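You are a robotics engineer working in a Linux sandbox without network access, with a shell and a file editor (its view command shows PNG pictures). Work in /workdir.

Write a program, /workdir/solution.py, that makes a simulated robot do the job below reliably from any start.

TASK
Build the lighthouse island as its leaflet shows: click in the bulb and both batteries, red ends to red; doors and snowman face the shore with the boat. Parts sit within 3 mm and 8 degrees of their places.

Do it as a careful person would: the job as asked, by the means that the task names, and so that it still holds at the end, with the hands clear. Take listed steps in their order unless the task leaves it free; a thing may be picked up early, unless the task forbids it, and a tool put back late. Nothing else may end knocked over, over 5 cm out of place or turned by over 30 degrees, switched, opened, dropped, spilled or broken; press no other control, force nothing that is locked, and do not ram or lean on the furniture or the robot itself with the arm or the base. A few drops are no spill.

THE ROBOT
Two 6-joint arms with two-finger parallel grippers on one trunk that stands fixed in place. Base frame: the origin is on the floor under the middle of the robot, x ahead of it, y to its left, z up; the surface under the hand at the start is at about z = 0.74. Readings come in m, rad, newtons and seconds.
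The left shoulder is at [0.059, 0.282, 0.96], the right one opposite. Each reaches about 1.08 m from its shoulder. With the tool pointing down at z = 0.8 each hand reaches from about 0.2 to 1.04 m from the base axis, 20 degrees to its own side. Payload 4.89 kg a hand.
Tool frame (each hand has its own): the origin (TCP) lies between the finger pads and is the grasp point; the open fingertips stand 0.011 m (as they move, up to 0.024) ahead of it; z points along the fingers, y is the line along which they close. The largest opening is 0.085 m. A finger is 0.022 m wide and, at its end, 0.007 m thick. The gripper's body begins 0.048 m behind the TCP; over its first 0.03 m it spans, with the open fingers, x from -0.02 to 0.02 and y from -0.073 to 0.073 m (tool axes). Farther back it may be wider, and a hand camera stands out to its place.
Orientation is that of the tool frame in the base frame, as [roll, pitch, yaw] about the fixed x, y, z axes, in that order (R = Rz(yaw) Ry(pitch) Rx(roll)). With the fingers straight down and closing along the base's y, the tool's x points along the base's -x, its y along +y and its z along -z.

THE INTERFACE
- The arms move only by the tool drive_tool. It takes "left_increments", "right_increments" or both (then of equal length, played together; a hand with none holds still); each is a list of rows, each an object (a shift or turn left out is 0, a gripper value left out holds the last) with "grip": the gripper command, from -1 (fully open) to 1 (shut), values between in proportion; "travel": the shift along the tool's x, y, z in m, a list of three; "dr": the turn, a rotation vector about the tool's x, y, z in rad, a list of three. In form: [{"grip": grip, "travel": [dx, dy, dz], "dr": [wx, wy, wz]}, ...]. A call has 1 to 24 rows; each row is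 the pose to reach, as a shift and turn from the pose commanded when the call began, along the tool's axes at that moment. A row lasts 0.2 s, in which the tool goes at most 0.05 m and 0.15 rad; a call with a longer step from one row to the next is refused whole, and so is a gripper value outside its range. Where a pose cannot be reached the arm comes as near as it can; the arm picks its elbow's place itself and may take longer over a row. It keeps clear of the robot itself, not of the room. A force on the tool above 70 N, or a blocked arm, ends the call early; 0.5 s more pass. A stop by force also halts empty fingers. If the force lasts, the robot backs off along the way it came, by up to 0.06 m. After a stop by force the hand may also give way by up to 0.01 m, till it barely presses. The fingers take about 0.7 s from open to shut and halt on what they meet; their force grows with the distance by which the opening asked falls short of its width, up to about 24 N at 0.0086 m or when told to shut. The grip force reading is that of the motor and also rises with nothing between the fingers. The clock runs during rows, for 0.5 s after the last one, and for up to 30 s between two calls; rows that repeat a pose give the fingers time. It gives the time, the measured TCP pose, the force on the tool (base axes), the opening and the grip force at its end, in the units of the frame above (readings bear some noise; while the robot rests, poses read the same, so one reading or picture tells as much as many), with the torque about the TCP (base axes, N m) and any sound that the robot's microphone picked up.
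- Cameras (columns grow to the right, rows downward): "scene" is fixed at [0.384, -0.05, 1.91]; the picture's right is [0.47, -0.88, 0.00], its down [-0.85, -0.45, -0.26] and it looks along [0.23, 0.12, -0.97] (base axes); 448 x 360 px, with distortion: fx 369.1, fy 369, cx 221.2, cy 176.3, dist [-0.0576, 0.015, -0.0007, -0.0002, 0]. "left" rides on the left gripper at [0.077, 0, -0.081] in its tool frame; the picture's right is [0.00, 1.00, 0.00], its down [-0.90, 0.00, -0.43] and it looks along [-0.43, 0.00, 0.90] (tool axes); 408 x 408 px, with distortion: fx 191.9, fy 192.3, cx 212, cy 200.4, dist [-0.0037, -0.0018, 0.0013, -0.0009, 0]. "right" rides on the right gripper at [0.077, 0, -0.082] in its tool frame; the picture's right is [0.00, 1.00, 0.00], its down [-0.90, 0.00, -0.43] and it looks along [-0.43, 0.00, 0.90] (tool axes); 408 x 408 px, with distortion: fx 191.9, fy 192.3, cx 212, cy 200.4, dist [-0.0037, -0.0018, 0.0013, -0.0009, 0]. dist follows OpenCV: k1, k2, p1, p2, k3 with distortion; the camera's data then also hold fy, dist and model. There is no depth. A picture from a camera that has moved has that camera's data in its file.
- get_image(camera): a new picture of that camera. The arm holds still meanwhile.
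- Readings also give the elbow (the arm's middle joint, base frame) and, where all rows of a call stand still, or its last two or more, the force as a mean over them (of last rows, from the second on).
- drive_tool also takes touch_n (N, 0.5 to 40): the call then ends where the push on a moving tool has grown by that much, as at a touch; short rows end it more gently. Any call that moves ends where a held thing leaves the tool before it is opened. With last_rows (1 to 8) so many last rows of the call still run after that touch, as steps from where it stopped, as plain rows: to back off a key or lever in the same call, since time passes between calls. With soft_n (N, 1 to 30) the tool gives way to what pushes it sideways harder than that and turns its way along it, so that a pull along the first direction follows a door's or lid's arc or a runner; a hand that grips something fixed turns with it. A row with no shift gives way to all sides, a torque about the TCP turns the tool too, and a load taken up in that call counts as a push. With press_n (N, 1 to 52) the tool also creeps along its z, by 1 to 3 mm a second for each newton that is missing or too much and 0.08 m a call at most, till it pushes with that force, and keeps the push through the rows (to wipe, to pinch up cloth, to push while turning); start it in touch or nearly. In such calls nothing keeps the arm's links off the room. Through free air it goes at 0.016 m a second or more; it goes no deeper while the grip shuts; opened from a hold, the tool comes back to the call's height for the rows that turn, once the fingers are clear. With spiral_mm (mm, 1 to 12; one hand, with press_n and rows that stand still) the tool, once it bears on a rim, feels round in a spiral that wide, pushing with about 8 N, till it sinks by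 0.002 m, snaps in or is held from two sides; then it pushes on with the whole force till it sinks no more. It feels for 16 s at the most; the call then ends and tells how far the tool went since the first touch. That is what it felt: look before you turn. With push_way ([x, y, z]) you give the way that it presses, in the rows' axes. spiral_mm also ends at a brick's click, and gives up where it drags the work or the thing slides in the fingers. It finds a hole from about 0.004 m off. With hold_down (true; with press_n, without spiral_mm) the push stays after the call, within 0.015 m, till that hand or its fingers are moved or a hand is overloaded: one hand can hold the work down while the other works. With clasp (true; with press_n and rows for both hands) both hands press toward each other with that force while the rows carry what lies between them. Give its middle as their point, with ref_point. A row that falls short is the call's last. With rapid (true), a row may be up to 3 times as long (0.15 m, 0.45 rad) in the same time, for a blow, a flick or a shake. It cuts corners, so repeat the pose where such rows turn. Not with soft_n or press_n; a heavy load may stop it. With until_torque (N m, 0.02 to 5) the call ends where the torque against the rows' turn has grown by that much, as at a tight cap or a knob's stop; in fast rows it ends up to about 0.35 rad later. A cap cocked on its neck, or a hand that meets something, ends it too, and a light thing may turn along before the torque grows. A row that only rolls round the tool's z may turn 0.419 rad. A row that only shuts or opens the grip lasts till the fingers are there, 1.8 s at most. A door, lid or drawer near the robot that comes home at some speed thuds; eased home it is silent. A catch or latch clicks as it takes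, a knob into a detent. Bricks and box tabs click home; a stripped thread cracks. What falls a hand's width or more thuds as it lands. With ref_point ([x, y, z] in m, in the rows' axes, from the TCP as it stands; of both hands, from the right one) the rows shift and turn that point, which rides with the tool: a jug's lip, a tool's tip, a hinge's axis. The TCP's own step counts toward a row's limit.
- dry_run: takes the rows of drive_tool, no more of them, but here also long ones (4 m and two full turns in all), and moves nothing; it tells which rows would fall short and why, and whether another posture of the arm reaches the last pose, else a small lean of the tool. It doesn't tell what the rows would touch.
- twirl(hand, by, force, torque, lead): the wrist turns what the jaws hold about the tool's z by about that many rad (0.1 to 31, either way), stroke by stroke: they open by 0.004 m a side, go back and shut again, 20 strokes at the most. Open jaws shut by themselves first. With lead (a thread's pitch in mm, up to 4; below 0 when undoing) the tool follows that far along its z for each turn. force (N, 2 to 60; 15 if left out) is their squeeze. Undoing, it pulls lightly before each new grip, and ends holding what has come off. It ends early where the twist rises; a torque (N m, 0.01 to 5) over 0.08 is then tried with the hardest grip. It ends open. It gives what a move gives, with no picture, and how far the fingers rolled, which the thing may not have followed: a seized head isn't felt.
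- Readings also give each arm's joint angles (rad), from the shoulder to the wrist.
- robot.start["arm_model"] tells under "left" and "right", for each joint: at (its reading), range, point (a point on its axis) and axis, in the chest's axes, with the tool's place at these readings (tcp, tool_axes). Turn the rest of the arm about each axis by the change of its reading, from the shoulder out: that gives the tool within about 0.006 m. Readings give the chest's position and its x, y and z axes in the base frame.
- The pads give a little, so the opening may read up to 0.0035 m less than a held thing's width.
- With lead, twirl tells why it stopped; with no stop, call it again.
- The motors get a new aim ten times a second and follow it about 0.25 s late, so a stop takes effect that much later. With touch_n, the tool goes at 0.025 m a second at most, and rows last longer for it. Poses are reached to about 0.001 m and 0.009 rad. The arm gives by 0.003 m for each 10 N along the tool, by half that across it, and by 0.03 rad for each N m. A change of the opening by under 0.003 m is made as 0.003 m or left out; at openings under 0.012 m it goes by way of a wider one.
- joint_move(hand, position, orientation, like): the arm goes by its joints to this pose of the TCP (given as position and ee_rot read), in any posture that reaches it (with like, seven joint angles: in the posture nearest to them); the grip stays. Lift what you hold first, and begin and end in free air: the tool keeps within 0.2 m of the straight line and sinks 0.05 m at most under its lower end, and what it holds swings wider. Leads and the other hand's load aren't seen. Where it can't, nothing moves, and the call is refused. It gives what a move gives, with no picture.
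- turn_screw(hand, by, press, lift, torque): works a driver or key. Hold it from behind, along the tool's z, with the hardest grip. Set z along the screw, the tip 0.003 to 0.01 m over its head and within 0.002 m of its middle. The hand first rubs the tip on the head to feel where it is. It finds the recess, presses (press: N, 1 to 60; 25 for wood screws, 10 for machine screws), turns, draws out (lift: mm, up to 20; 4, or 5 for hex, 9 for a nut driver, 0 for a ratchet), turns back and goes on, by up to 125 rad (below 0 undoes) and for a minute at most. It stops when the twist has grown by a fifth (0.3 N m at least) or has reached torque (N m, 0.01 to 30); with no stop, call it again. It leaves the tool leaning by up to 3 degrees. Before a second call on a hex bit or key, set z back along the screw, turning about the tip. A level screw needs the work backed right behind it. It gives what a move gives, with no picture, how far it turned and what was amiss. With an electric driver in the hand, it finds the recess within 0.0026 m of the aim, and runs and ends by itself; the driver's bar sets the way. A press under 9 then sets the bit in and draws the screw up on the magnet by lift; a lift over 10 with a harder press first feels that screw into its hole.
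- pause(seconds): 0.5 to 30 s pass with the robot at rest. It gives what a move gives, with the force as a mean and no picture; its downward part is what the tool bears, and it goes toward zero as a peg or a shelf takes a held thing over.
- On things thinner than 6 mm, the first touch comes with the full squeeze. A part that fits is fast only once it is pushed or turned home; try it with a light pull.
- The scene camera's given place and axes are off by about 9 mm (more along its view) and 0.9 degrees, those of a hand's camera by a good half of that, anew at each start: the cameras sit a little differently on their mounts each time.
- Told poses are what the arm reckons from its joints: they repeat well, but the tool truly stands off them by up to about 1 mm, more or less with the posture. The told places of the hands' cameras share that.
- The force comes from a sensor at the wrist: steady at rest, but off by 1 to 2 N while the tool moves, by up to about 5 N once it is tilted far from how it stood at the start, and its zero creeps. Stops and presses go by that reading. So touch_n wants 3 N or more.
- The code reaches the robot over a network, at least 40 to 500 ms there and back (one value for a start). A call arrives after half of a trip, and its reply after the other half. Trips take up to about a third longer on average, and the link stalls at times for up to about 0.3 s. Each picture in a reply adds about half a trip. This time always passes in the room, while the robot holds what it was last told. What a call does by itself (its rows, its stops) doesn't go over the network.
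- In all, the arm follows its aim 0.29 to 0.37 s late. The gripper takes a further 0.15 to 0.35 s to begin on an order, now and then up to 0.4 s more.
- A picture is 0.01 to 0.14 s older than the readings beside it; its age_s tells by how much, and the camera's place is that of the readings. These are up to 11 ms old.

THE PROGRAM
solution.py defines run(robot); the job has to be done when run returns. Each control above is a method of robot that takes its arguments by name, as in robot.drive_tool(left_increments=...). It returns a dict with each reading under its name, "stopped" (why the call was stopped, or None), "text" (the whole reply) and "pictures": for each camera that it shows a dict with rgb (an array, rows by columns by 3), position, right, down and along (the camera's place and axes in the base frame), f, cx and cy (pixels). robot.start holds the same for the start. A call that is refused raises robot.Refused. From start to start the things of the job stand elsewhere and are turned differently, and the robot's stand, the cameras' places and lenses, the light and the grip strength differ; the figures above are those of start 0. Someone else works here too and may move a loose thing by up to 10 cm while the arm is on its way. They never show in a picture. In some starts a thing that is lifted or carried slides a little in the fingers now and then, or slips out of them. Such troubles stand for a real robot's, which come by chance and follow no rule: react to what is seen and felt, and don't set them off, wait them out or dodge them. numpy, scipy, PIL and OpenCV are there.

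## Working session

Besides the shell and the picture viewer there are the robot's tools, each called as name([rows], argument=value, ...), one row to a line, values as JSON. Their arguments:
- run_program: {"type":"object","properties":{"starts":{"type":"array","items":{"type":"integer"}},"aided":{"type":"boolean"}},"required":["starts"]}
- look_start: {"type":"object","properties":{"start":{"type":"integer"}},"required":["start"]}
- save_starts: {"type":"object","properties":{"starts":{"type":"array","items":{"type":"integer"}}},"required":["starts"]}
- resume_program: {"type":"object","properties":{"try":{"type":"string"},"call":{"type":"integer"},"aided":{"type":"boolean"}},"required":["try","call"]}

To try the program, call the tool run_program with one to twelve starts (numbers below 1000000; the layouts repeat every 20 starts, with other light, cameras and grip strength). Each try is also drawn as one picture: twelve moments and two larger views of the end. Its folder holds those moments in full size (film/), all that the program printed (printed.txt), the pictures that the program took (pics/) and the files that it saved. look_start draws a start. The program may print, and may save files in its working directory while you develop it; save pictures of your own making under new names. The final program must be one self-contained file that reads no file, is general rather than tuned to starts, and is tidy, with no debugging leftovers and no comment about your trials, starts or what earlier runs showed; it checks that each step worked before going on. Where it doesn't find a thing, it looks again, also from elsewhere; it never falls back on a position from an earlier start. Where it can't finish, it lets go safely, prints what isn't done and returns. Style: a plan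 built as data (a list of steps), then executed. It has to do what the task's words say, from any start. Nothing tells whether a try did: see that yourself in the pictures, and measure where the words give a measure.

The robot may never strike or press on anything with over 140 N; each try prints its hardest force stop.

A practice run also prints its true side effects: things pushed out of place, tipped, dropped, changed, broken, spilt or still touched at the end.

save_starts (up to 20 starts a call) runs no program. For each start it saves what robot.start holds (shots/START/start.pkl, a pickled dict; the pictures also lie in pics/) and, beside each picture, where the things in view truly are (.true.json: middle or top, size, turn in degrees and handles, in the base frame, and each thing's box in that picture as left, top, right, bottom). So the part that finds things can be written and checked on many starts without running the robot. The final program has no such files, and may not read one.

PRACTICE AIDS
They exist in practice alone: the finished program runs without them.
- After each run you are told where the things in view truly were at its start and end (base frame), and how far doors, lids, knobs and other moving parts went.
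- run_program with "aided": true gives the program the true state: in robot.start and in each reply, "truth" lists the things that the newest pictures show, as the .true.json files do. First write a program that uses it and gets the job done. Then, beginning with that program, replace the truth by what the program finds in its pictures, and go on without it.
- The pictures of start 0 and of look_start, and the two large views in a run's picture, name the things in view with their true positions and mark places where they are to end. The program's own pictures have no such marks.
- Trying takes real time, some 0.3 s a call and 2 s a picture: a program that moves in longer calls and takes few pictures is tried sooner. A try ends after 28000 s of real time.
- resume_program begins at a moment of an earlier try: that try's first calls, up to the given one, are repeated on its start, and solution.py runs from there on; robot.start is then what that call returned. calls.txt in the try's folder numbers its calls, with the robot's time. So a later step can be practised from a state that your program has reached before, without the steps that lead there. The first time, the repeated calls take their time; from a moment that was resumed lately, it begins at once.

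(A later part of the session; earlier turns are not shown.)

```bash
cd /workdir && cat src/e_arm.py src/f_bench.py
```

```text
# ---------------------------------------------------------------- room to move

SHOULDER = np.array([0.06, 0.42, 0.96])
UPPER_ARM, FOREARM, SIDESTEP, WRIST, HAND = 0.425, 0.392, 0.134, 0.1, 0.242


def tool_pose(place, yaw, lean=0.0):
    """The tool with its closing line level. At yaw 0 its camera is behind it and it leans ahead."""
    c, s = np.cos(lean), np.sin(lean)
    return frame(place, yaw=yaw) @ frame(axes=[[-c, 0, s], [0, 1, 0], [-s, 0, -c]])


def lean_of(tool):
    return np.arctan2(-tool[..., 2, 0], -tool[..., 2, 2])


def is_level(tool):
    """Whether the fingers point more sideways than down."""
    return abs(lean_of(tool)) > 45 * DEG


def postures(side, tools):
    """For each tool pose: the arm's strain (infinite out of reach), its last joint, and points in its links."""
    mirror = np.array([1, side, 1])
    x, z, place = (tools[:, :3, k] * mirror for k in (0, 2, 3))
    wrist = place - HAND * z - SHOULDER
    flat = np.maximum(np.hypot(wrist[:, 0], wrist[:, 1]), SIDESTEP)
    heading = np.arctan2(wrist[:, 1], wrist[:, 0]) + np.arcsin(SIDESTEP / flat)
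    out = np.c_[np.cos(heading), np.sin(heading), 0 * heading]
    across = np.cross(UP, out)
    link = unit(np.cross(z, across))
    knuckle = wrist - WRIST * link
    r, h = (knuckle * out).sum(1), knuckle[:, 2]
    elbow = np.arccos(np.clip((r * r + h * h - UPPER_ARM ** 2 - FOREARM ** 2) / (2 * UPPER_ARM * FOREARM), -1, 1))
    slope = np.arctan2(r, h) - np.arctan2(FOREARM * np.sin(elbow), UPPER_ARM + FOREARM * np.cos(elbow)) + elbow
    bend = slope + np.arctan2(link[:, 2], (link * out).sum(1))
    roll = np.arctan2((np.cross(link, x) * z).sum(1), -(link * x).sum(1))
    slack = np.array([elbow - 0.22, 2.76 - elbow, 2.97 - abs(roll), bend + 1, 4.6 - bend,
                      0.9 - abs((z * across).sum(1)), 10 * (r - 0.12)])
    strain = np.where(slack.min(0) > 0, (np.maximum(1 - slack / 0.35, 0) ** 2).sum(0), np.inf)
    forearm = knuckle + SIDESTEP * across
    back = -np.sin(slope)[:, None] * out - np.cos(slope)[:, None] * UP
    links = [wrist + 0.04 * z, wrist, wrist - 0.02 * z, knuckle, (knuckle + forearm) / 2, forearm,
             forearm + 0.07 * back, forearm + 0.14 * back]
    return strain, roll, (np.stack(links, 1) + SHOULDER) * mirror


class Relief:
    """The heights of what stands on the table, as maps grown sideways by several margins.

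    Other people's things may stand beside the work area, so a bank is taken to rise there."""
    CELL, CORNER, SHAPE = 2 * MM, np.array([0.1, -0.9]), np.array([700, 900])
    MARGINS = (0, 4, 8, 14)
    LINK = 56

    def __init__(self, bodies):
        outside = abs(self.CORNER[1] + self.CELL * np.arange(self.SHAPE[1])) - WORK_HALF_WIDTH
        heights = np.tile(np.where(outside > 0, TABLE + outside, 0).astype(np.float32), (self.SHAPE[0], 1))
        for mesh, pose in bodies:
            points = apply(pose, mesh.coat)
            np.maximum.at(heights, self.cells(points), points[:, 2].astype(np.float32))
        self.maps = {m: cv2.dilate(heights, cv2.getStructuringElement(cv2.MORPH_ELLIPSE, (m + 1, m + 1)))
                     for m in (*self.MARGINS, self.LINK)}

    def cells(self, points):
        return tuple(np.clip(np.round((points[..., k] - self.CORNER[k]) / self.CELL).astype(int), 0, self.SHAPE[k] - 1)
                     for k in (0, 1))

    def depths(self, points, margins):
        """For each margin, how far the points lie under the grown things."""
        cells = self.cells(points)
        return [self.maps[m][cells] - points[..., 2] for m in margins]

    def room(self, places):
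        """How far each place is from the nearest thing."""
        bare = (self.maps[0] == 0).astype(np.uint8)
        return cv2.distanceTransform(bare, cv2.DIST_L2, 5)[self.cells(places)] * self.CELL

    def blocks(self, eye, target):
        line = np.linspace(eye, target + 0.03 * unit(eye - target), 80)
        return (self.depths(line, [4])[0] > 0).any()


def spread_out(tools, cloud):
    return cloud @ tools[:, :3, :3].transpose(0, 2, 1) + tools[:, None, :3, 3]


# ---------------------------------------------------------------- a hand

class Trouble(Exception):
    """A step did not go as it should; the job looks again and tries anew. `place` is where things may have changed."""

    def __init__(self, what, place=None):
        super().__init__(what)
        self.place = place


class Missing(Trouble):
    """Something is not to be found, though it has been looked for everywhere."""


@dataclass
class Load:
    """A thing in the fingers: how it lay, the opening on it, its pose in the tool frame and its edges in the camera."""
    thing: Thing
    width: float
    pose: np.ndarray
    outline: Outline


class Hand:
    """An arm. `tool` is its measured pose, in the frame of its pictures, and `aim` the pose last commanded."""
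    ROW, TURN = 0.046, 0.14
    CRUISE = TABLE + 0.088

    def __init__(self, robot, name):
        self.robot, self.name, self.side = robot, name, 1 if name == "left" else -1
        self.read_offset, self.mount, self.load, self.clicked = np.zeros(3), np.eye(4), None, False
        self.read(robot.start)
        self.aim = self.tool
        self.tint = View(robot.start["pictures"][name], self.mount, self.opening).tint

    def read(self, reply):
        axes = Rotation.from_euler("xyz", reply[self.name + "_ee_rot"]).as_matrix()
        self.tool = frame(reply[self.name + "_position"] + self.read_offset, axes)
        self.opening = reply[self.name + "_width"]
        self.force = np.array(reply[self.name + "_ft_force"])  # dev
        self.stopped = reply["stopped"]
        self.clicked |= "snap" in reply["text"]

    def look(self):
        picture = self.robot.get_image(camera=self.name)["pictures"][self.name]
        view = View(picture, self.mount, self.opening, self.tint)
        change = 0.3 * (view.tool - self.tool)[:3, 3]
        self.read_offset = self.read_offset + change
        self.tool, self.aim = shifted(self.tool, change), shifted(self.aim, change)
        return view

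    def cloud(self, opening=None):
        """Points all over the hand and what it holds."""
        points = hand_cloud(round((self.opening if opening is None else opening) / MM))
        return np.r_[points, apply(self.load.pose, self.load.thing.kind.mesh.cloud)] if self.load else points

    def costs(self, tools, relief, cloud):
        """How awkward each pose is; infinite where it is out of reach or something is in the way."""
        _, first, same = np.unique(np.round(tools, 4).reshape(-1, 16) + 0.0, axis=0,
                                   return_index=True, return_inverse=True)
        strain, _, links = postures(self.side, tools[first])
        strain[(relief.depths(links, [relief.LINK])[0] > -relief.LINK * MM).any(1)] = np.inf
        strain[links[:, :, 2].min(1) < TABLE + 0.07] = np.inf
        able = np.flatnonzero(np.isfinite(strain))
        points = spread_out(tools[first[able]], cloud)
        depths = relief.depths(points, relief.MARGINS)
        crowd = np.array([(depth > -margin * MM / 2).sum(1) for margin, depth in zip(relief.MARGINS, depths)])
        strain[able] += np.where((crowd[0] > 0) | (points[:, :, 2].min(1, initial=2) < TABLE), np.inf,
                                 np.log1p(crowd[1:]).T @ (0.8, 0.4, 0.2))
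        return strain[same.ravel()]

    def path(self, start, goal, relief, cloud):
        """Legs up, over everything and down to the goal, or None."""
        turn, share = wrap(yaw_of(goal) - yaw_of(start)), np.linspace(0, 1, 41)
        far = np.linalg.norm((goal - start)[:2, 3])
        for turn in (turn, turn - np.copysign(2 * np.pi, turn)):
            tools = np.array([tool_pose(start[:3, 3] + s * (goal - start)[:3, 3], yaw_of(start) + s * turn,
                                        lean_of(start) + s * (lean_of(goal) - lean_of(start))) for s in share])
            points, links = spread_out(tools, cloud), postures(self.side, tools)[2]
            floor = np.minimum(self.CRUISE, TABLE + 0.025 + far * np.minimum(share, 1 - share))
            need = np.max([0 * share, floor - points[:, :, 2].min(1), relief.depths(points, [14])[0].max(1) + 0.012,
                           relief.depths(links, [relief.LINK])[0].max(1) + 0.065], axis=0)
            slope = max(1.5 * far, 0.15)
            tools[:, 2, 3] += (need - slope * abs(share[:, None] - share)).max(1)
            strain, roll, _ = postures(self.side, tools)
            if np.isfinite(strain[1:]).all() and abs(np.diff(roll)).max() < 1:
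                return [[start, tools[0]], list(tools), [tools[-1], goal]]
        return None

    def rows(self, poses):
        """Poses a row apart along a leg, with a soft start and end."""
        steps = [untwist(inverse(a) @ b) for a, b in zip(poses, poses[1:])]
        times = np.cumsum([0] + [max(np.linalg.norm(s[:3]) / self.ROW, np.linalg.norm(s[3:]) / self.TURN, 1e-6)
                                 for s in steps])
        count = int(np.ceil(times[-1]))
        rows = []
        for t in (np.arange(count) + 0.5) / count * times[-1] if times[-1] > 0.3 else ():
            k = np.searchsorted(times, t) - 1
            rows.append(poses[k] @ twist(steps[k] * (t - times[k]) / (times[k + 1] - times[k])))
        return rows + [poses[-1]] * int(times[-1] > 0.005)

    def drive(self, rows, opening=None, since=0, **options):
        """Plays the rows, with the opening from row `since` on; tells whether they ran to their end."""
        grip = {} if opening is None else {"grip": float(np.clip(1 - 2 * opening / 0.0856, -1, 1))}
        for first in range(0, len(rows), 24):
            steps = [untwist(inverse(self.aim) @ pose) for pose in rows[first:first + 24]]
            increments = [dict(travel=s[:3].tolist(), dr=s[3:].tolist(), **(grip if k >= since else {}))
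                          for k, s in enumerate(steps, first)]
            try:
                self.read(self.robot.drive_tool(**{self.name + "_increments": increments}, **options))
            except self.robot.Refused as refusal:
                raise Trouble(f"the {self.name} arm refused a move: {refusal}") from None
            self.aim = self.tool if self.stopped else rows[first + len(steps) - 1]
            if self.load and self.opening < self.load.width - min(4 * MM, self.load.width / 2):
                name, self.load = self.load.thing.kind.name, None
                raise Trouble(f"the {name} slipped out of the fingers", self.tool[:3, 3])
            if self.stopped:
                return False
        return True

    def arrive(self, rows, opening=None, since=0):
        """Plays the rows in free air. An arm that lags gets time, and what it is then still off is made up."""
        goal = rows[-1]
        for attempt in range(3):
            if not self.drive(rows, opening, since):
                raise Trouble(f"the {self.name} hand was stopped on its way: {self.stopped}", self.tool[:3, 3])
            miss = untwist(inverse(goal) @ self.tool)
            if abs(miss[:3]).max() < 1.6 * MM and abs(miss[3:]).max() < DEG:
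                self.aim = goal @ twist(0.2 * miss)
                return
            trace("lag", attempt, miss[:3] / MM, miss[3:] / DEG)  # dev
            self.aim = self.tool if attempt else goal
            rows = self.rows([self.aim, goal]) + [goal]
        if gap(self.tool, goal) > 0.01:
            raise Trouble(f"the {self.name} hand does not get where it should")

    def line(self, *goals):
        """Rows straight from pose to pose."""
        return [row for leg in zip((self.aim, *goals), goals) for row in self.rows(leg)] or [goals[-1]]

    def lower(self, goal, gently):
        """Slowly straight down till it touches or is at the goal."""
        force, stride = (4, 1.1 * MM) if gently else (6, 2 * MM)
        drop = (self.aim - goal)[2, 3]
        heights = np.linspace(drop, 0, 2 + int(abs(drop) / stride))[1:]
        self.drive([shifted(goal, height * UP) for height in heights], touch_n=force)
        on_line = shifted(goal, (self.tool - goal)[2, 3] * UP)
        if self.stopped and gap(self.tool, on_line) < 1.5 * MM:
            self.aim = on_line

    def set_opening(self, opening):
        self.drive([self.aim], opening)

    def let_go(self, wider):
        self.load = None
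        self.set_opening(min(self.opening + wider, OPEN))

    def travel(self, goal, relief, opening=None):
        """To the goal over everything, by way of an easy posture if need be; it ends at rest."""
        cloud = np.r_[self.cloud(), self.cloud(opening)]
        legs = self.path(self.aim, goal, relief, cloud)
        if legs is None:
            easy = tool_pose((0.5, 0.2 * self.side, TABLE + 0.3), 0)
            first, second = self.path(self.aim, easy, relief, cloud), self.path(easy, goal, relief, cloud)
            if first is None or second is None:
                raise Trouble(f"the {self.name} hand has no way there")
            legs = first + second
        rows = [self.rows(leg) for leg in legs]
        self.arrive(sum(rows, []) + [goal], opening, len(rows[0]))

    def approach(self, goal, relief):
        """To a goal nearby: level at the greater height and then down, if that way is clear."""
        level = max(goal[2, 3], self.aim[2, 3])
        start, end = (shifted(pose, (level - pose[2, 3]) * UP) for pose in (self.aim, goal))
        between = np.array([start @ twist(share * untwist(inverse(start) @ end)) for share in np.linspace(0, 1, 20)])
        if (relief.depths(spread_out(between, self.cloud()), [4])[0] > -MM).any():
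            self.travel(goal, relief)
        else:
            self.arrive(self.line(start, end, goal) + [goal])

    def turning(self, tools):
        """How far the wrist has to turn to each pose."""
        return abs(postures(self.side, tools)[1] - postures(self.side, self.tool[None])[1])

    def vantage(self, target, distance, relief, yaws=None, leans=(0, 12, -12, 24, 36)):
        """The handiest pose from which the camera has the target in its clear field, or None."""
        yaws = np.arange(-165, 180, 15) * DEG if yaws is None else yaws
        aim = LENS[:3, 3] + distance * unit((-0.25, 0, 1))
        tools = np.array([tool_pose((0, 0, 0), yaw, lean * DEG) for yaw in yaws for lean in leans])
        tools[:, :3, 3] = target - tools[:, :3, :3] @ aim
        costs = self.costs(tools, relief, self.cloud(OPEN)) + 2 * abs(lean_of(tools) - leans[0] * DEG)
        costs += 0.4 * self.turning(tools)
        for k in np.argsort(costs)[:np.isfinite(costs).sum()]:
            if not relief.blocks(apply(tools[k], LENS[:3, 3]), target + 0.03 * UP):
                return tools[k]
        return None
# ---------------------------------------------------------------- what is where

def half_table(side):
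    """Places from which pictures cover the left (1) or right (-1) half of the table."""
    return [(x, y * side) for y, xs in ((0.13, (0.46, 0.7, 0.95)), (0.39, (0.95, 0.7, 0.46))) for x in xs]


NEAR_RIM = [(0.3, 0.2), (0.3, -0.2)]


class Bench:
    """What is known of the table: island, leaflet, loose parts, the parts built in, and which to press or check."""
    LIKELY, SURE = 0.33, 0.5

    def __init__(self):
        self.island = self.leaflet = None
        self.loose = []
        self.built = {}
        self.doubted = set()
        self.unclicked = None

    def undone(self):
        return [step for step in PLAN if step not in self.built or step in self.doubted]

    def doubt(self):
        """Asks for a check of each built part that has no other over it."""
        built = [step for step in PLAN if step in self.built]
        self.doubted |= {step for k, step in enumerate(built)
                         if all(np.linalg.norm((step.seat - later.seat)[:2, 3]) > 0.02 for later in built[k + 1:])}

    def buildings(self, without=None):
        return [(step.kind.mesh, self.island @ pose) for step, pose in self.built.items() if step is not without]

    def fixtures(self):
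        bodies = [] if self.leaflet is None else [(LEAFLET, self.leaflet)]
        if self.island is not None:
            bodies += [(ISLAND.mesh, self.island), *self.buildings()]
        return bodies

    def bodies(self, without=None):
        return self.fixtures() + [thing.body for thing in self.loose if thing is not without]

    def relief(self, without=None):
        return Relief(self.bodies(without))

    def forget(self, thing):
        self.loose = [other for other in self.loose if not other.overlaps(thing)]

    def loosen(self, step, pose):
        """A built part that has to be set in anew."""
        del self.built[step]
        rest = step.kind.upright
        self.loose.insert(0, Thing(step.kind, rest, pose @ inverse(rest.pose), 1.0))

    def add(self, things):
        """Of sightings at one place, the clearest stays."""
        kept = []
        for thing in sorted(self.loose + things, key=lambda t: -t.score):
            if thing.score > self.LIKELY and not any(thing.overlaps(other) for other in kept):
                kept.append(thing)
        self.loose = kept

    def notice(self, view, kinds, fallen=False):
        """Drops what the picture shows to be gone, and adds the parts of these kinds that it shows.

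        Parts that may have fallen are looked for in every way that they can lie, and on the island too."""
        covers, found = self.fixtures(), []
        for thing in self.loose:
            points = apply(thing.pose, thing.kind.mesh.cloud[::5])
            if gap(thing.spot, view.pose) < 0.4 and view.sees(points).all() and view.sees(
                    points + MM * UP, self.bodies(thing)).mean() > 0.9:
                again = sharpen(view, thing.kind, thing.rest, thing.spot, covers)
                if again.score < 0.2:
                    self.forget(thing)
                found.append(replace(again, faced=thing.faced))
        self.add(found)

        def wanted(places):
            free = (np.linalg.norm(places - view.eye, axis=1) < 0.5) & (abs(places[:, 1]) < WORK_HALF_WIDTH + 0.01)
            on_island = (abs(apply(inverse(self.island), places)[:, :2]) < (0.13, 0.07)).all(1)
            free &= on_island == (places[:, 2] > SAND - MM)
            for thing in self.loose:
                free &= ~thing.spans(places) | (thing.score < self.SURE)
            free[free] = view.sees(places[free] + 8 * MM * UP, covers)
            return free

        self.add([sharpen(view, kind, rest, spot, covers) for kind in kinds
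                  for rest, level in (product(kind.rests, (TABLE, SAND)) if fallen else [(kind.rests[0], TABLE)])
                  for spot in guesses(view, kind, rest, level, wanted)])

    def best(self, kind):
        return next((thing for thing in self.loose if thing.kind is kind), None)

    def free_spots(self, near):
        """Free places on the table within easy reach, well apart, the roomiest and nearest first."""
        places = np.mgrid[0.42:0.74:0.02, -0.4:0.41:0.02, 0:1].reshape(3, -1).T + TABLE * UP
        room = self.relief().room(places)
        merit = np.minimum(room, 0.12) - 0.15 * np.linalg.norm(places - near, axis=1) - 0.2 * abs(places[:, 0] - 0.52)
        spots = []
        for place in places[room > 0.06][np.argsort(-merit[room > 0.06])]:
            if all(np.linalg.norm(place - spot[:3, 3]) > 0.07 for spot in spots):
                spots.append(frame(place))
        return spots


# ---------------------------------------------------------------- ways to take and set down

Route = namedtuple("Route", "cost hand grip grasp turn slack")
FINGER_HALF, SLACK, RELEASE = 11, 14 * MM, 7 * MM


@lru_cache(maxsize=None)
def grasps(grip):
    """The tool poses of a grip, in the frame of the part's spot. Tips that a lean lifts far reach farther ahead."""
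    tools = []
    for yaw, lean in product(grip.yaws, np.array(grip.leans) * DEG):
        x, y, z = grip.tips
        rise = max(0, grip.floor + FINGER_HALF * abs(np.sin(lean)) - z)
        if rise < 3.5 or not grip.final:
            ahead = 0 if rise < 3.5 else rise / np.tan(lean)
            place = apply(frame((x, y, z), yaw=yaw * DEG), (ahead, 0, rise))
            tips = tool_pose(place * MM, yaw * DEG, lean)
            tools.append(tips @ frame((0, 0, -tip_length(grip.width * MM))))
    return np.array(tools)


def jaw_cloud(grip, wider):
    return np.r_[hand_cloud(round(grip.width)), hand_cloud(round(min(grip.width * MM + wider, OPEN) / MM))]


def routes(hands, thing, grips, goal, turns, relief):
    """The best way for each hand and grip to bring the thing to the goal, turned by one of `turns`."""
    goals = np.array([goal @ frame(yaw=turn) for turn in turns])
    for hand, grip in product(hands, grips):
        taking = thing.spot @ grasps(grip)
        wide, narrow = (hand.costs(taking, relief, jaw_cloud(grip, slack)) for slack in (SLACK, RELEASE))
        first = np.minimum(wide, narrow + 3) + 3 * abs(lean_of(taking))
        first += postures(hand.side, frame(0.05 * UP) @ taking)[0] + 0.2 * hand.turning(taking)
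        able = np.flatnonzero(np.isfinite(first))
        if not len(able):
            continue
        setting = (goals[:, None] @ inverse(thing.rest.pose) @ grasps(grip)[able]).reshape(-1, 4, 4)
        costs = hand.costs(setting, relief, jaw_cloud(grip, RELEASE))
        costs += postures(hand.side, frame(0.04 * UP) @ setting)[0]
        rolls = [postures(hand.side, tools)[1].reshape(-1, len(able)) for tools in (taking[able], setting)]
        costs = costs.reshape(-1, len(able)) + first[able] + 0.3 * abs(rolls[1] - rolls[0])
        costs += 2 * max(0, -hand.side * thing.spot[1, 3]) + 2 * (not grip.final)
        t, k = np.unravel_index(costs.argmin(), costs.shape)
        if np.isfinite(costs[t, k]):
            slack = SLACK if wide[able[k]] < narrow[able[k]] + 3 else RELEASE
            yield Route(costs[t, k], hand, grip, grasps(grip)[able[k]], turns[t], slack)
```

```bash
cd /workdir && sed -n 1,300p src/g_job.py
```

```text
# ---------------------------------------------------------------- the plan

# Where a part that lands on a rim is tried next, in mm along and across the camera's line of sight.
ALONG_FIRST = ((0, 0), (-1.3, 0), (1.3, 0), (0, 1.2), (0, -1.2), (-2.6, 0), (2.6, 0),
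               (1.5, 1.6), (-1.5, -1.6), (1.5, -1.6), (-1.5, 1.6), (3.9, 0), (-3.9, 0))
ACROSS_FIRST = ((0, 0), (0, 1.2), (0, -1.2), (1.3, 0), (-1.3, 0), (0, 2.3), (0, -2.3),
                (1.5, 1.6), (-1.5, -1.6), (1.5, -1.6), (-1.5, 1.6), (2.6, 0), (-2.6, 0))


@dataclass(frozen=True, eq=False)
class Step:
    """A part, its place on the island, and the step it stands on.

    One that clicks in first rests `proud` above its place. From `drop` above that, a part glides home by itself."""
    name: str
    kind: Kind
    at: tuple
    on: str = None
    proud: float = 0
    drop: float = 3.2 * MM
    nudges: tuple = ALONG_FIRST
    gently: bool = False

    @property
    def seat(self):
        return frame(np.array(self.at) * MM)

    @property
    def turns(self):
        count = 1 if self.kind.front else self.kind.symmetry or 24
        return np.arange(count) * 2 * np.pi / count


# The island's x runs toward the palms and its -y toward the shore with the boat.
# A part in its seat has its door or face to -y, and its red end or bow to +x.
PLAN = [
    Step("back battery", BATTERY, (21.4, 42.5, 36.8), proud=5.5 * MM, gently=True),
    Step("front battery", BATTERY, (21.4, 13.5, 36.8), proud=5.5 * MM, gently=True),
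    Step("cottage", COTTAGE, (22, 28, 24)),
    Step("roof", ROOF, (22, 28, 55), on="cottage"),
    Step("widest ring", WIDEST, (-85, 18, 24)),
    Step("wide ring", WIDE, (-85, 18, 50), on="widest ring"),
    Step("medium ring", MEDIUM, (-85, 18, 76), on="wide ring"),
    Step("narrow ring", NARROW, (-85, 18, 102), on="medium ring"),
    Step("narrowest ring", NARROWEST, (-85, 18, 128), on="narrow ring"),
    Step("gallery", GALLERY, (-85, 18, 154), on="narrowest ring"),
    Step("bulb", BULB, (-85, 18, 166), on="gallery", proud=2 * MM),
    Step("pane", PANE, (-85, 18, 166), on="gallery"),
    Step("dome", DOME, (-85, 18, 195), on="pane"),
    Step("back palm trunk", TRUNK, (106, 36, 24)),
    Step("front palm trunk", TRUNK, (100, -38, 24)),
    Step("back palm crown", CROWN, (106, 36, 88), on="back palm trunk"),
    Step("front palm crown", CROWN, (100, -38, 88), on="front palm trunk"),
    Step("snowman", SNOWMAN, (-80, -46, 24)),
    Step("boat", BOAT, (0, -46, 24), drop=4.4 * MM, nudges=ACROSS_FIRST, gently=True),
]
STEPS = {step.name: step for step in PLAN}

# Places from which the table is first looked over, three pictures at a time: x, y and the tool's lean.
OVERVIEWS = [((0.52, 0.08, 0), (0.7, 0.16, 15), (0.7, -0.04, 15)),
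             ((0.44, -0.08, 0), (0.62, -0.16, 15), (0.62, 0.28, 15))]


# ---------------------------------------------------------------- looking

class Lookout:
    """Keeps the bench true to what the hands' cameras see."""

    def __init__(self, robot):
        self.hands = [Hand(robot, name) for name in ("left", "right")]
        self.active = self.hands[0]
        self.bench = Bench()

    def park(self, hand):
        place = tool_pose((0.36, 0.52 * hand.side, TABLE + 0.29), 0)
        if gap(hand.tool, place) > 0.02:
            hand.travel(place, self.bench.relief())

    def use(self, hand):
        """Only one hand is over the work at a time."""
        for other in self.hands:
            if other is not hand:
                self.park(other)
        self.active = hand
        return hand

    def look_at(self, target, distance, hands=None, **choices):
        """A picture of the target from the handiest hand that can take one, or None."""
        relief = self.bench.relief()
        nearest = sorted(self.hands, key=lambda h: -h.side * target[1] - 0.15 * (h is self.active))
        for hand in hands or nearest:
            pose = hand.vantage(target, distance, relief, **choices)
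            if pose is not None:
                self.use(hand).travel(pose, relief, OPEN)
                return hand.look()
        return None

    def look_down(self, places):
        """Pictures from high over the places."""
        views = []
        for x, y, lean in places:
            self.active.travel(tool_pose((x, y, TABLE + 0.31), 0, lean * DEG), self.bench.relief())
            views.append(self.active.look())
        return views

    def survey(self):
        """Finds the leaflet, the island and the parts, and how each camera sits."""
        bench, views = self.bench, []
        for places in OVERVIEWS:
            self.use(self.hands[0])
            views += self.look_down(places)
            score, bench.leaflet = find_leaflet(views[-2:])
            places = [view.on_level([pixel], TABLE)[0] for view in views[-3:]
                      for pixel, _ in seeds(view, "sand", 6)[:2]]
            trace("leaflet score", score)  # dev
            if score > 0.6 and places:
                bench.island = find_island(views[-3:], places, np.arange(12) * 30 * DEG)
                if self.calibrate(self.hands[0]):
                    break
        else:
            raise Missing("the island and its leaflet are not to be seen")
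        self.sweep(half_table(1), self.hands[:1])
        if not self.calibrate(self.use(self.hands[1])):
            raise Missing("the right camera does not find the island")
        self.sweep(half_table(-1), self.hands[1:])

    def calibrate(self, hand):
        """Measures the camera's mount on the island; tells whether all pictures then agree."""
        bench = self.bench
        for _ in range(3):
            middle = apply(bench.island, (0, 0, SAND - TABLE))
            views = [self.look_at(middle, distance, [hand], leans=(lean, lean - 10, lean + 10),
                                  yaws=(yaw + np.array([0, 15, -15, 30, -30])) * DEG)
                     for yaw, lean, distance in ((0, -20, 0.26), (90, 0, 0.22), (0, 25, 0.22), (-90, -5, 0.2))]
            views = [view for view in views if view]
            if len(views) > 1:
                mount, island = calibrate(views, bench.island)
                scores = [firm_support(view, ISLAND.mesh, island) for view in views]
                trace("mount", hand.name, untwist(mount) / MM, np.array(scores))  # dev
                if min(scores) > 0.35:
                    hand.mount, bench.island = mount, island
                    return True
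            self.recover_island()
        return False

    def follow_island(self, views, covers=()):
        """Follows the island in close pictures, or looks for it anew; tells whether it has stayed about in place."""
        bench = self.bench
        covers = [*covers, *bench.buildings()]
        island = refine(ISLAND.mesh, bench.island, views, (0.003, 0.003, 0, 0, 0, 0.02), covers)
        score = firm_support(views[0], ISLAND.mesh, island, covers)
        trace("island", (island - bench.island)[:2, 3] / MM, (yaw_of(island) - yaw_of(bench.island)) / DEG, score)  # dev
        if score > 0.32:
            bench.island = island
        return score > 0.32 or self.recover_island() < 4 * MM

    def recover_island(self):
        """Looks for the island round its last place; tells how far it has moved."""
        bench, before = self.bench, self.bench.island
        x, y = min(before[0, 3], 0.72) - 0.04, before[1, 3]
        views = self.look_down([(x, y - 0.05, 0), (x, y + 0.05, 0)])
        found = []
        for turn in (0, 30, -30, 60, -60, 180):
            island = find_island(views, [before[:3, 3]], yaw_of(before) + (turn + np.array([-10, 10])) * DEG)
            covers = [(step.kind.mesh, island @ pose) for step, pose in bench.built.items()]
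            island = refine(ISLAND.mesh, island, views, (0.01, 0.01, 0, 0, 0, 0.05), covers, (7, 5, 4, 3, 2, 1.5))
            found.append((np.mean([firm_support(view, ISLAND.mesh, island, covers) for view in views]), island))
            if found[-1][0] > 0.5:
                break
        score, island = max(found, key=lambda f: f[0])
        trace("island anew", score, (island - before)[:2, 3] / MM, wrap(yaw_of(island) - yaw_of(before)) / DEG)  # dev
        if score > 0.25:
            bench.island = island
        return gap(bench.island, before) + 0.1 * abs(wrap(yaw_of(bench.island) - yaw_of(before)))

    def sweep(self, places, hands=None, fallen=False, till=None, also=None, heading=0):
        """Looks at the places one by one, or only till a part of the given kind shows."""
        kinds = list(dict.fromkeys(step.kind for step in PLAN if step not in self.bench.built or step.kind is also))
        for x, y, *_ in places:
            if till and self.bench.best(till):
                return
            for back in (0, 0.04, 0.08, 0.12, 0.16):
                view = self.look_at(np.array([x - back, y, TABLE]), 0.28, hands,
                                    yaws=(heading + np.array([0, 15, -15])) * DEG)
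                if view:
                    self.bench.notice(view, kinds, fallen)
                    break

    def places(self):
        """Places from which pictures cover the whole work area, the handiest first."""
        near, side = self.active.tool[:2, 3], self.active.side
        return sorted([self.bench.island[:2, 3], *half_table(1), *half_table(-1), *NEAR_RIM],
                      key=lambda place: np.linalg.norm(place - near) + (place[1] * side < -0.1))

    def find(self, kind):
        """The part, looked for all over the table and from three sides if its place is not known."""
        for heading in (0, 90, -90):
            self.sweep(self.places(), fallen=True, till=kind, heading=heading)
        if self.bench.best(kind) is None:
            raise Missing(f"no {kind.name} is to be seen")
        return self.bench.best(kind)

    def refind(self, view, thing):
        """The thing as a close picture shows it; trouble if it is no longer there."""
        kind, rest, covers = thing.kind, thing.rest, self.bench.bodies(thing)
        spots = [thing.spot]
        if not len(kind.mesh.hoops):
            spots.append(settle([view], kind, rest, thing.spot, 0.012, 15 * DEG * bool(rest.turns))[1])
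        again = max((sharpen(view, kind, rest, spot, covers, (6, 4, 3, 2, 1.5, 1.5)) for spot in spots),
                    key=lambda t: t.score)
        trace("refind", kind.name, again.score, (again.spot - thing.spot)[:2, 3] / MM, wrap(yaw_of(again.spot) - yaw_of(thing.spot)) / DEG)  # dev
        self.bench.forget(thing)
        if again.score < 0.28:
            raise Trouble(f"the {kind.name} is not where it was", thing.spot[:3, 3])
        self.bench.loose.insert(0, replace(again, faced=thing.faced and gap(again.spot, thing.spot) < 5 * MM))
        return self.bench.loose[0]

    def face(self, thing):
        """The thing with its door or face found, if that shows from a side that a camera can get to."""
        kind, found = thing.kind, None
        sides, unseen = list(DEGREES[::15]), kind.alike.astype(float)
        while sides:
            gains = np.maximum(np.cos(DEGREES - np.array(sides)[:, None]) - 0.81, 0) @ unseen
            if not gains.any():
                break
            headings = yaw_of(thing.spot) + np.array(sides) + 90 * DEG
            k = np.argmax(np.where(gains, 0.15 * gains - abs(wrap(headings - yaw_of(self.active.tool))) / 4, -9))
            side = sides.pop(k)
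            view = self.look_at(thing.spot[:3, 3] + 0.02 * UP, 0.14, leans=(30, 20, 40, 12),
                                yaws=headings[k] + np.array([0, -10, 10]) * DEG)
            if view is None:
                continue
            thing = self.refind(view, thing)
            turn, clarity, in_view = find_front(view, kind, thing.pose, self.bench.bodies(thing))
            unseen[in_view] = 0
            found = turn if clarity > kind.front.sure else found
            if clarity > 0.5 and not kind.symmetry and abs(wrap(turn - side)) > 25 * DEG:
                unseen[round(turn / DEG)] = 500
            elif clarity > kind.front.sure:
                break
        if found is not None:
            thing.spot, thing.faced = thing.spot @ frame(yaw=found), True
        return thing

    def find_built(self, step, views, covers=()):
        """The pose of a built part in the pictures, and how well it shows."""
        mesh, due = step.kind.mesh, self.bench.island @ self.bench.built[step]
        covers = [*covers, *self.bench.buildings(step)]
        ranges = np.array((0.004, 0.004, 0.002 * (len(views) > 1), 0, 0, 0.05 * bool(step.kind.symmetry)))
        poses = [refine(mesh, pose, views, ranges / 2, covers)
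                 for pose in (due, *locate(views[0], mesh, due, due, ranges, covers))]
        scores = [np.mean([support(view, mesh, pose, covers) for view in views]) for pose in poses]
        return poses[np.argmax(scores)], max(scores)

    def find_seat(self, step, views, covers):
        """Where the part goes: on its place, within the play of the part under it. None if the island has moved."""
        bench = self.bench
        if step.on is None:
            return bench.island @ step.seat if self.follow_island(views, covers) else None
        seat, under = bench.island @ step.seat, STEPS[step.on]
        pose, score = self.find_built(under, views, covers)
        trace("under", (inverse(bench.island) @ pose - under.seat)[:3, 3] / MM, score)  # dev
        if score < 0.3:
            if self.recover_island() > 2 * MM:
                return None
            raise Trouble(f"the {under.name} is not where it was", seat[:3, 3])
        off = (seat - pose)[:3, 3] * (1, 1, 0)
        place = pose[:3, 3] + unit(off) * min(np.linalg.norm(off), 0.6 * MM * (not step.proud))
        return frame(place + (step.at[2] - under.at[2]) * MM * UP, yaw=yaw_of(pose if under.kind.symmetry else seat))


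# ---------------------------------------------------------------- handling

class Builder(Lookout):
    def pick(self, route, thing):
        hand, grip, kind = self.use(route.hand), route.grip, thing.kind
        opening = min(grip.width * MM + route.slack, OPEN)
        grasp = thing.spot @ route.grasp
        height = apply(thing.pose, kind.mesh.points)[:, 2].max() - apply(grasp, (0, 0, tip_length(opening)))[2]
        hand.travel(shifted(grasp, (height + 0.022) * UP), self.bench.relief(), opening)
        faced, thing = thing.faced, self.refind(hand.look(), thing)
        if faced and not thing.faced:
            raise Trouble(f"the {kind.name} has been moved")
        grasp = thing.spot @ route.grasp
        hand.drive(hand.line(shifted(grasp, (height + 0.012) * UP), grasp), touch_n=7)
        if gap(hand.tool, grasp) > (0.002 if hand.stopped else 0.004):
            raise Trouble(f"the fingers met something beside the {kind.name}", grasp[:3, 3])
        hand.set_opening(0)
        trace("gripped", kind.name, hand.opening / MM, (hand.tool - grasp)[:3, 3] / MM, hand.force)  # dev
        self.bench.forget(thing)
        if abs(hand.opening - grip.width * MM) > 0.004:
            hand.set_opening(max(opening, hand.opening + 4 * MM))
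            hand.arrive(hand.line(shifted(grasp, (height + 0.03) * UP)))
            raise Trouble(f"the fingers missed the {kind.name}", grasp[:3, 3])
        view = hand.look()
        along = frame(thing.spot[:3, 3], yaw=yaw_of(view.tool))
        pose = shifted(thing.pose, along[:3, 1] * ((view.tool - along)[:3, 3] @ along[:3, 1]))
        before = pose  # dev
        pose = refine(kind.mesh, pose, [view], (0.002, 0.0005, 0, 0, 0, 0.02 * bool(thing.rest.turns)), pivot=along)
        trace("held", untwist(inverse(along) @ pose @ inverse(before) @ along)[[0, 1, 5]] / (MM, MM, DEG), support(view, kind.mesh, pose))  # dev
```

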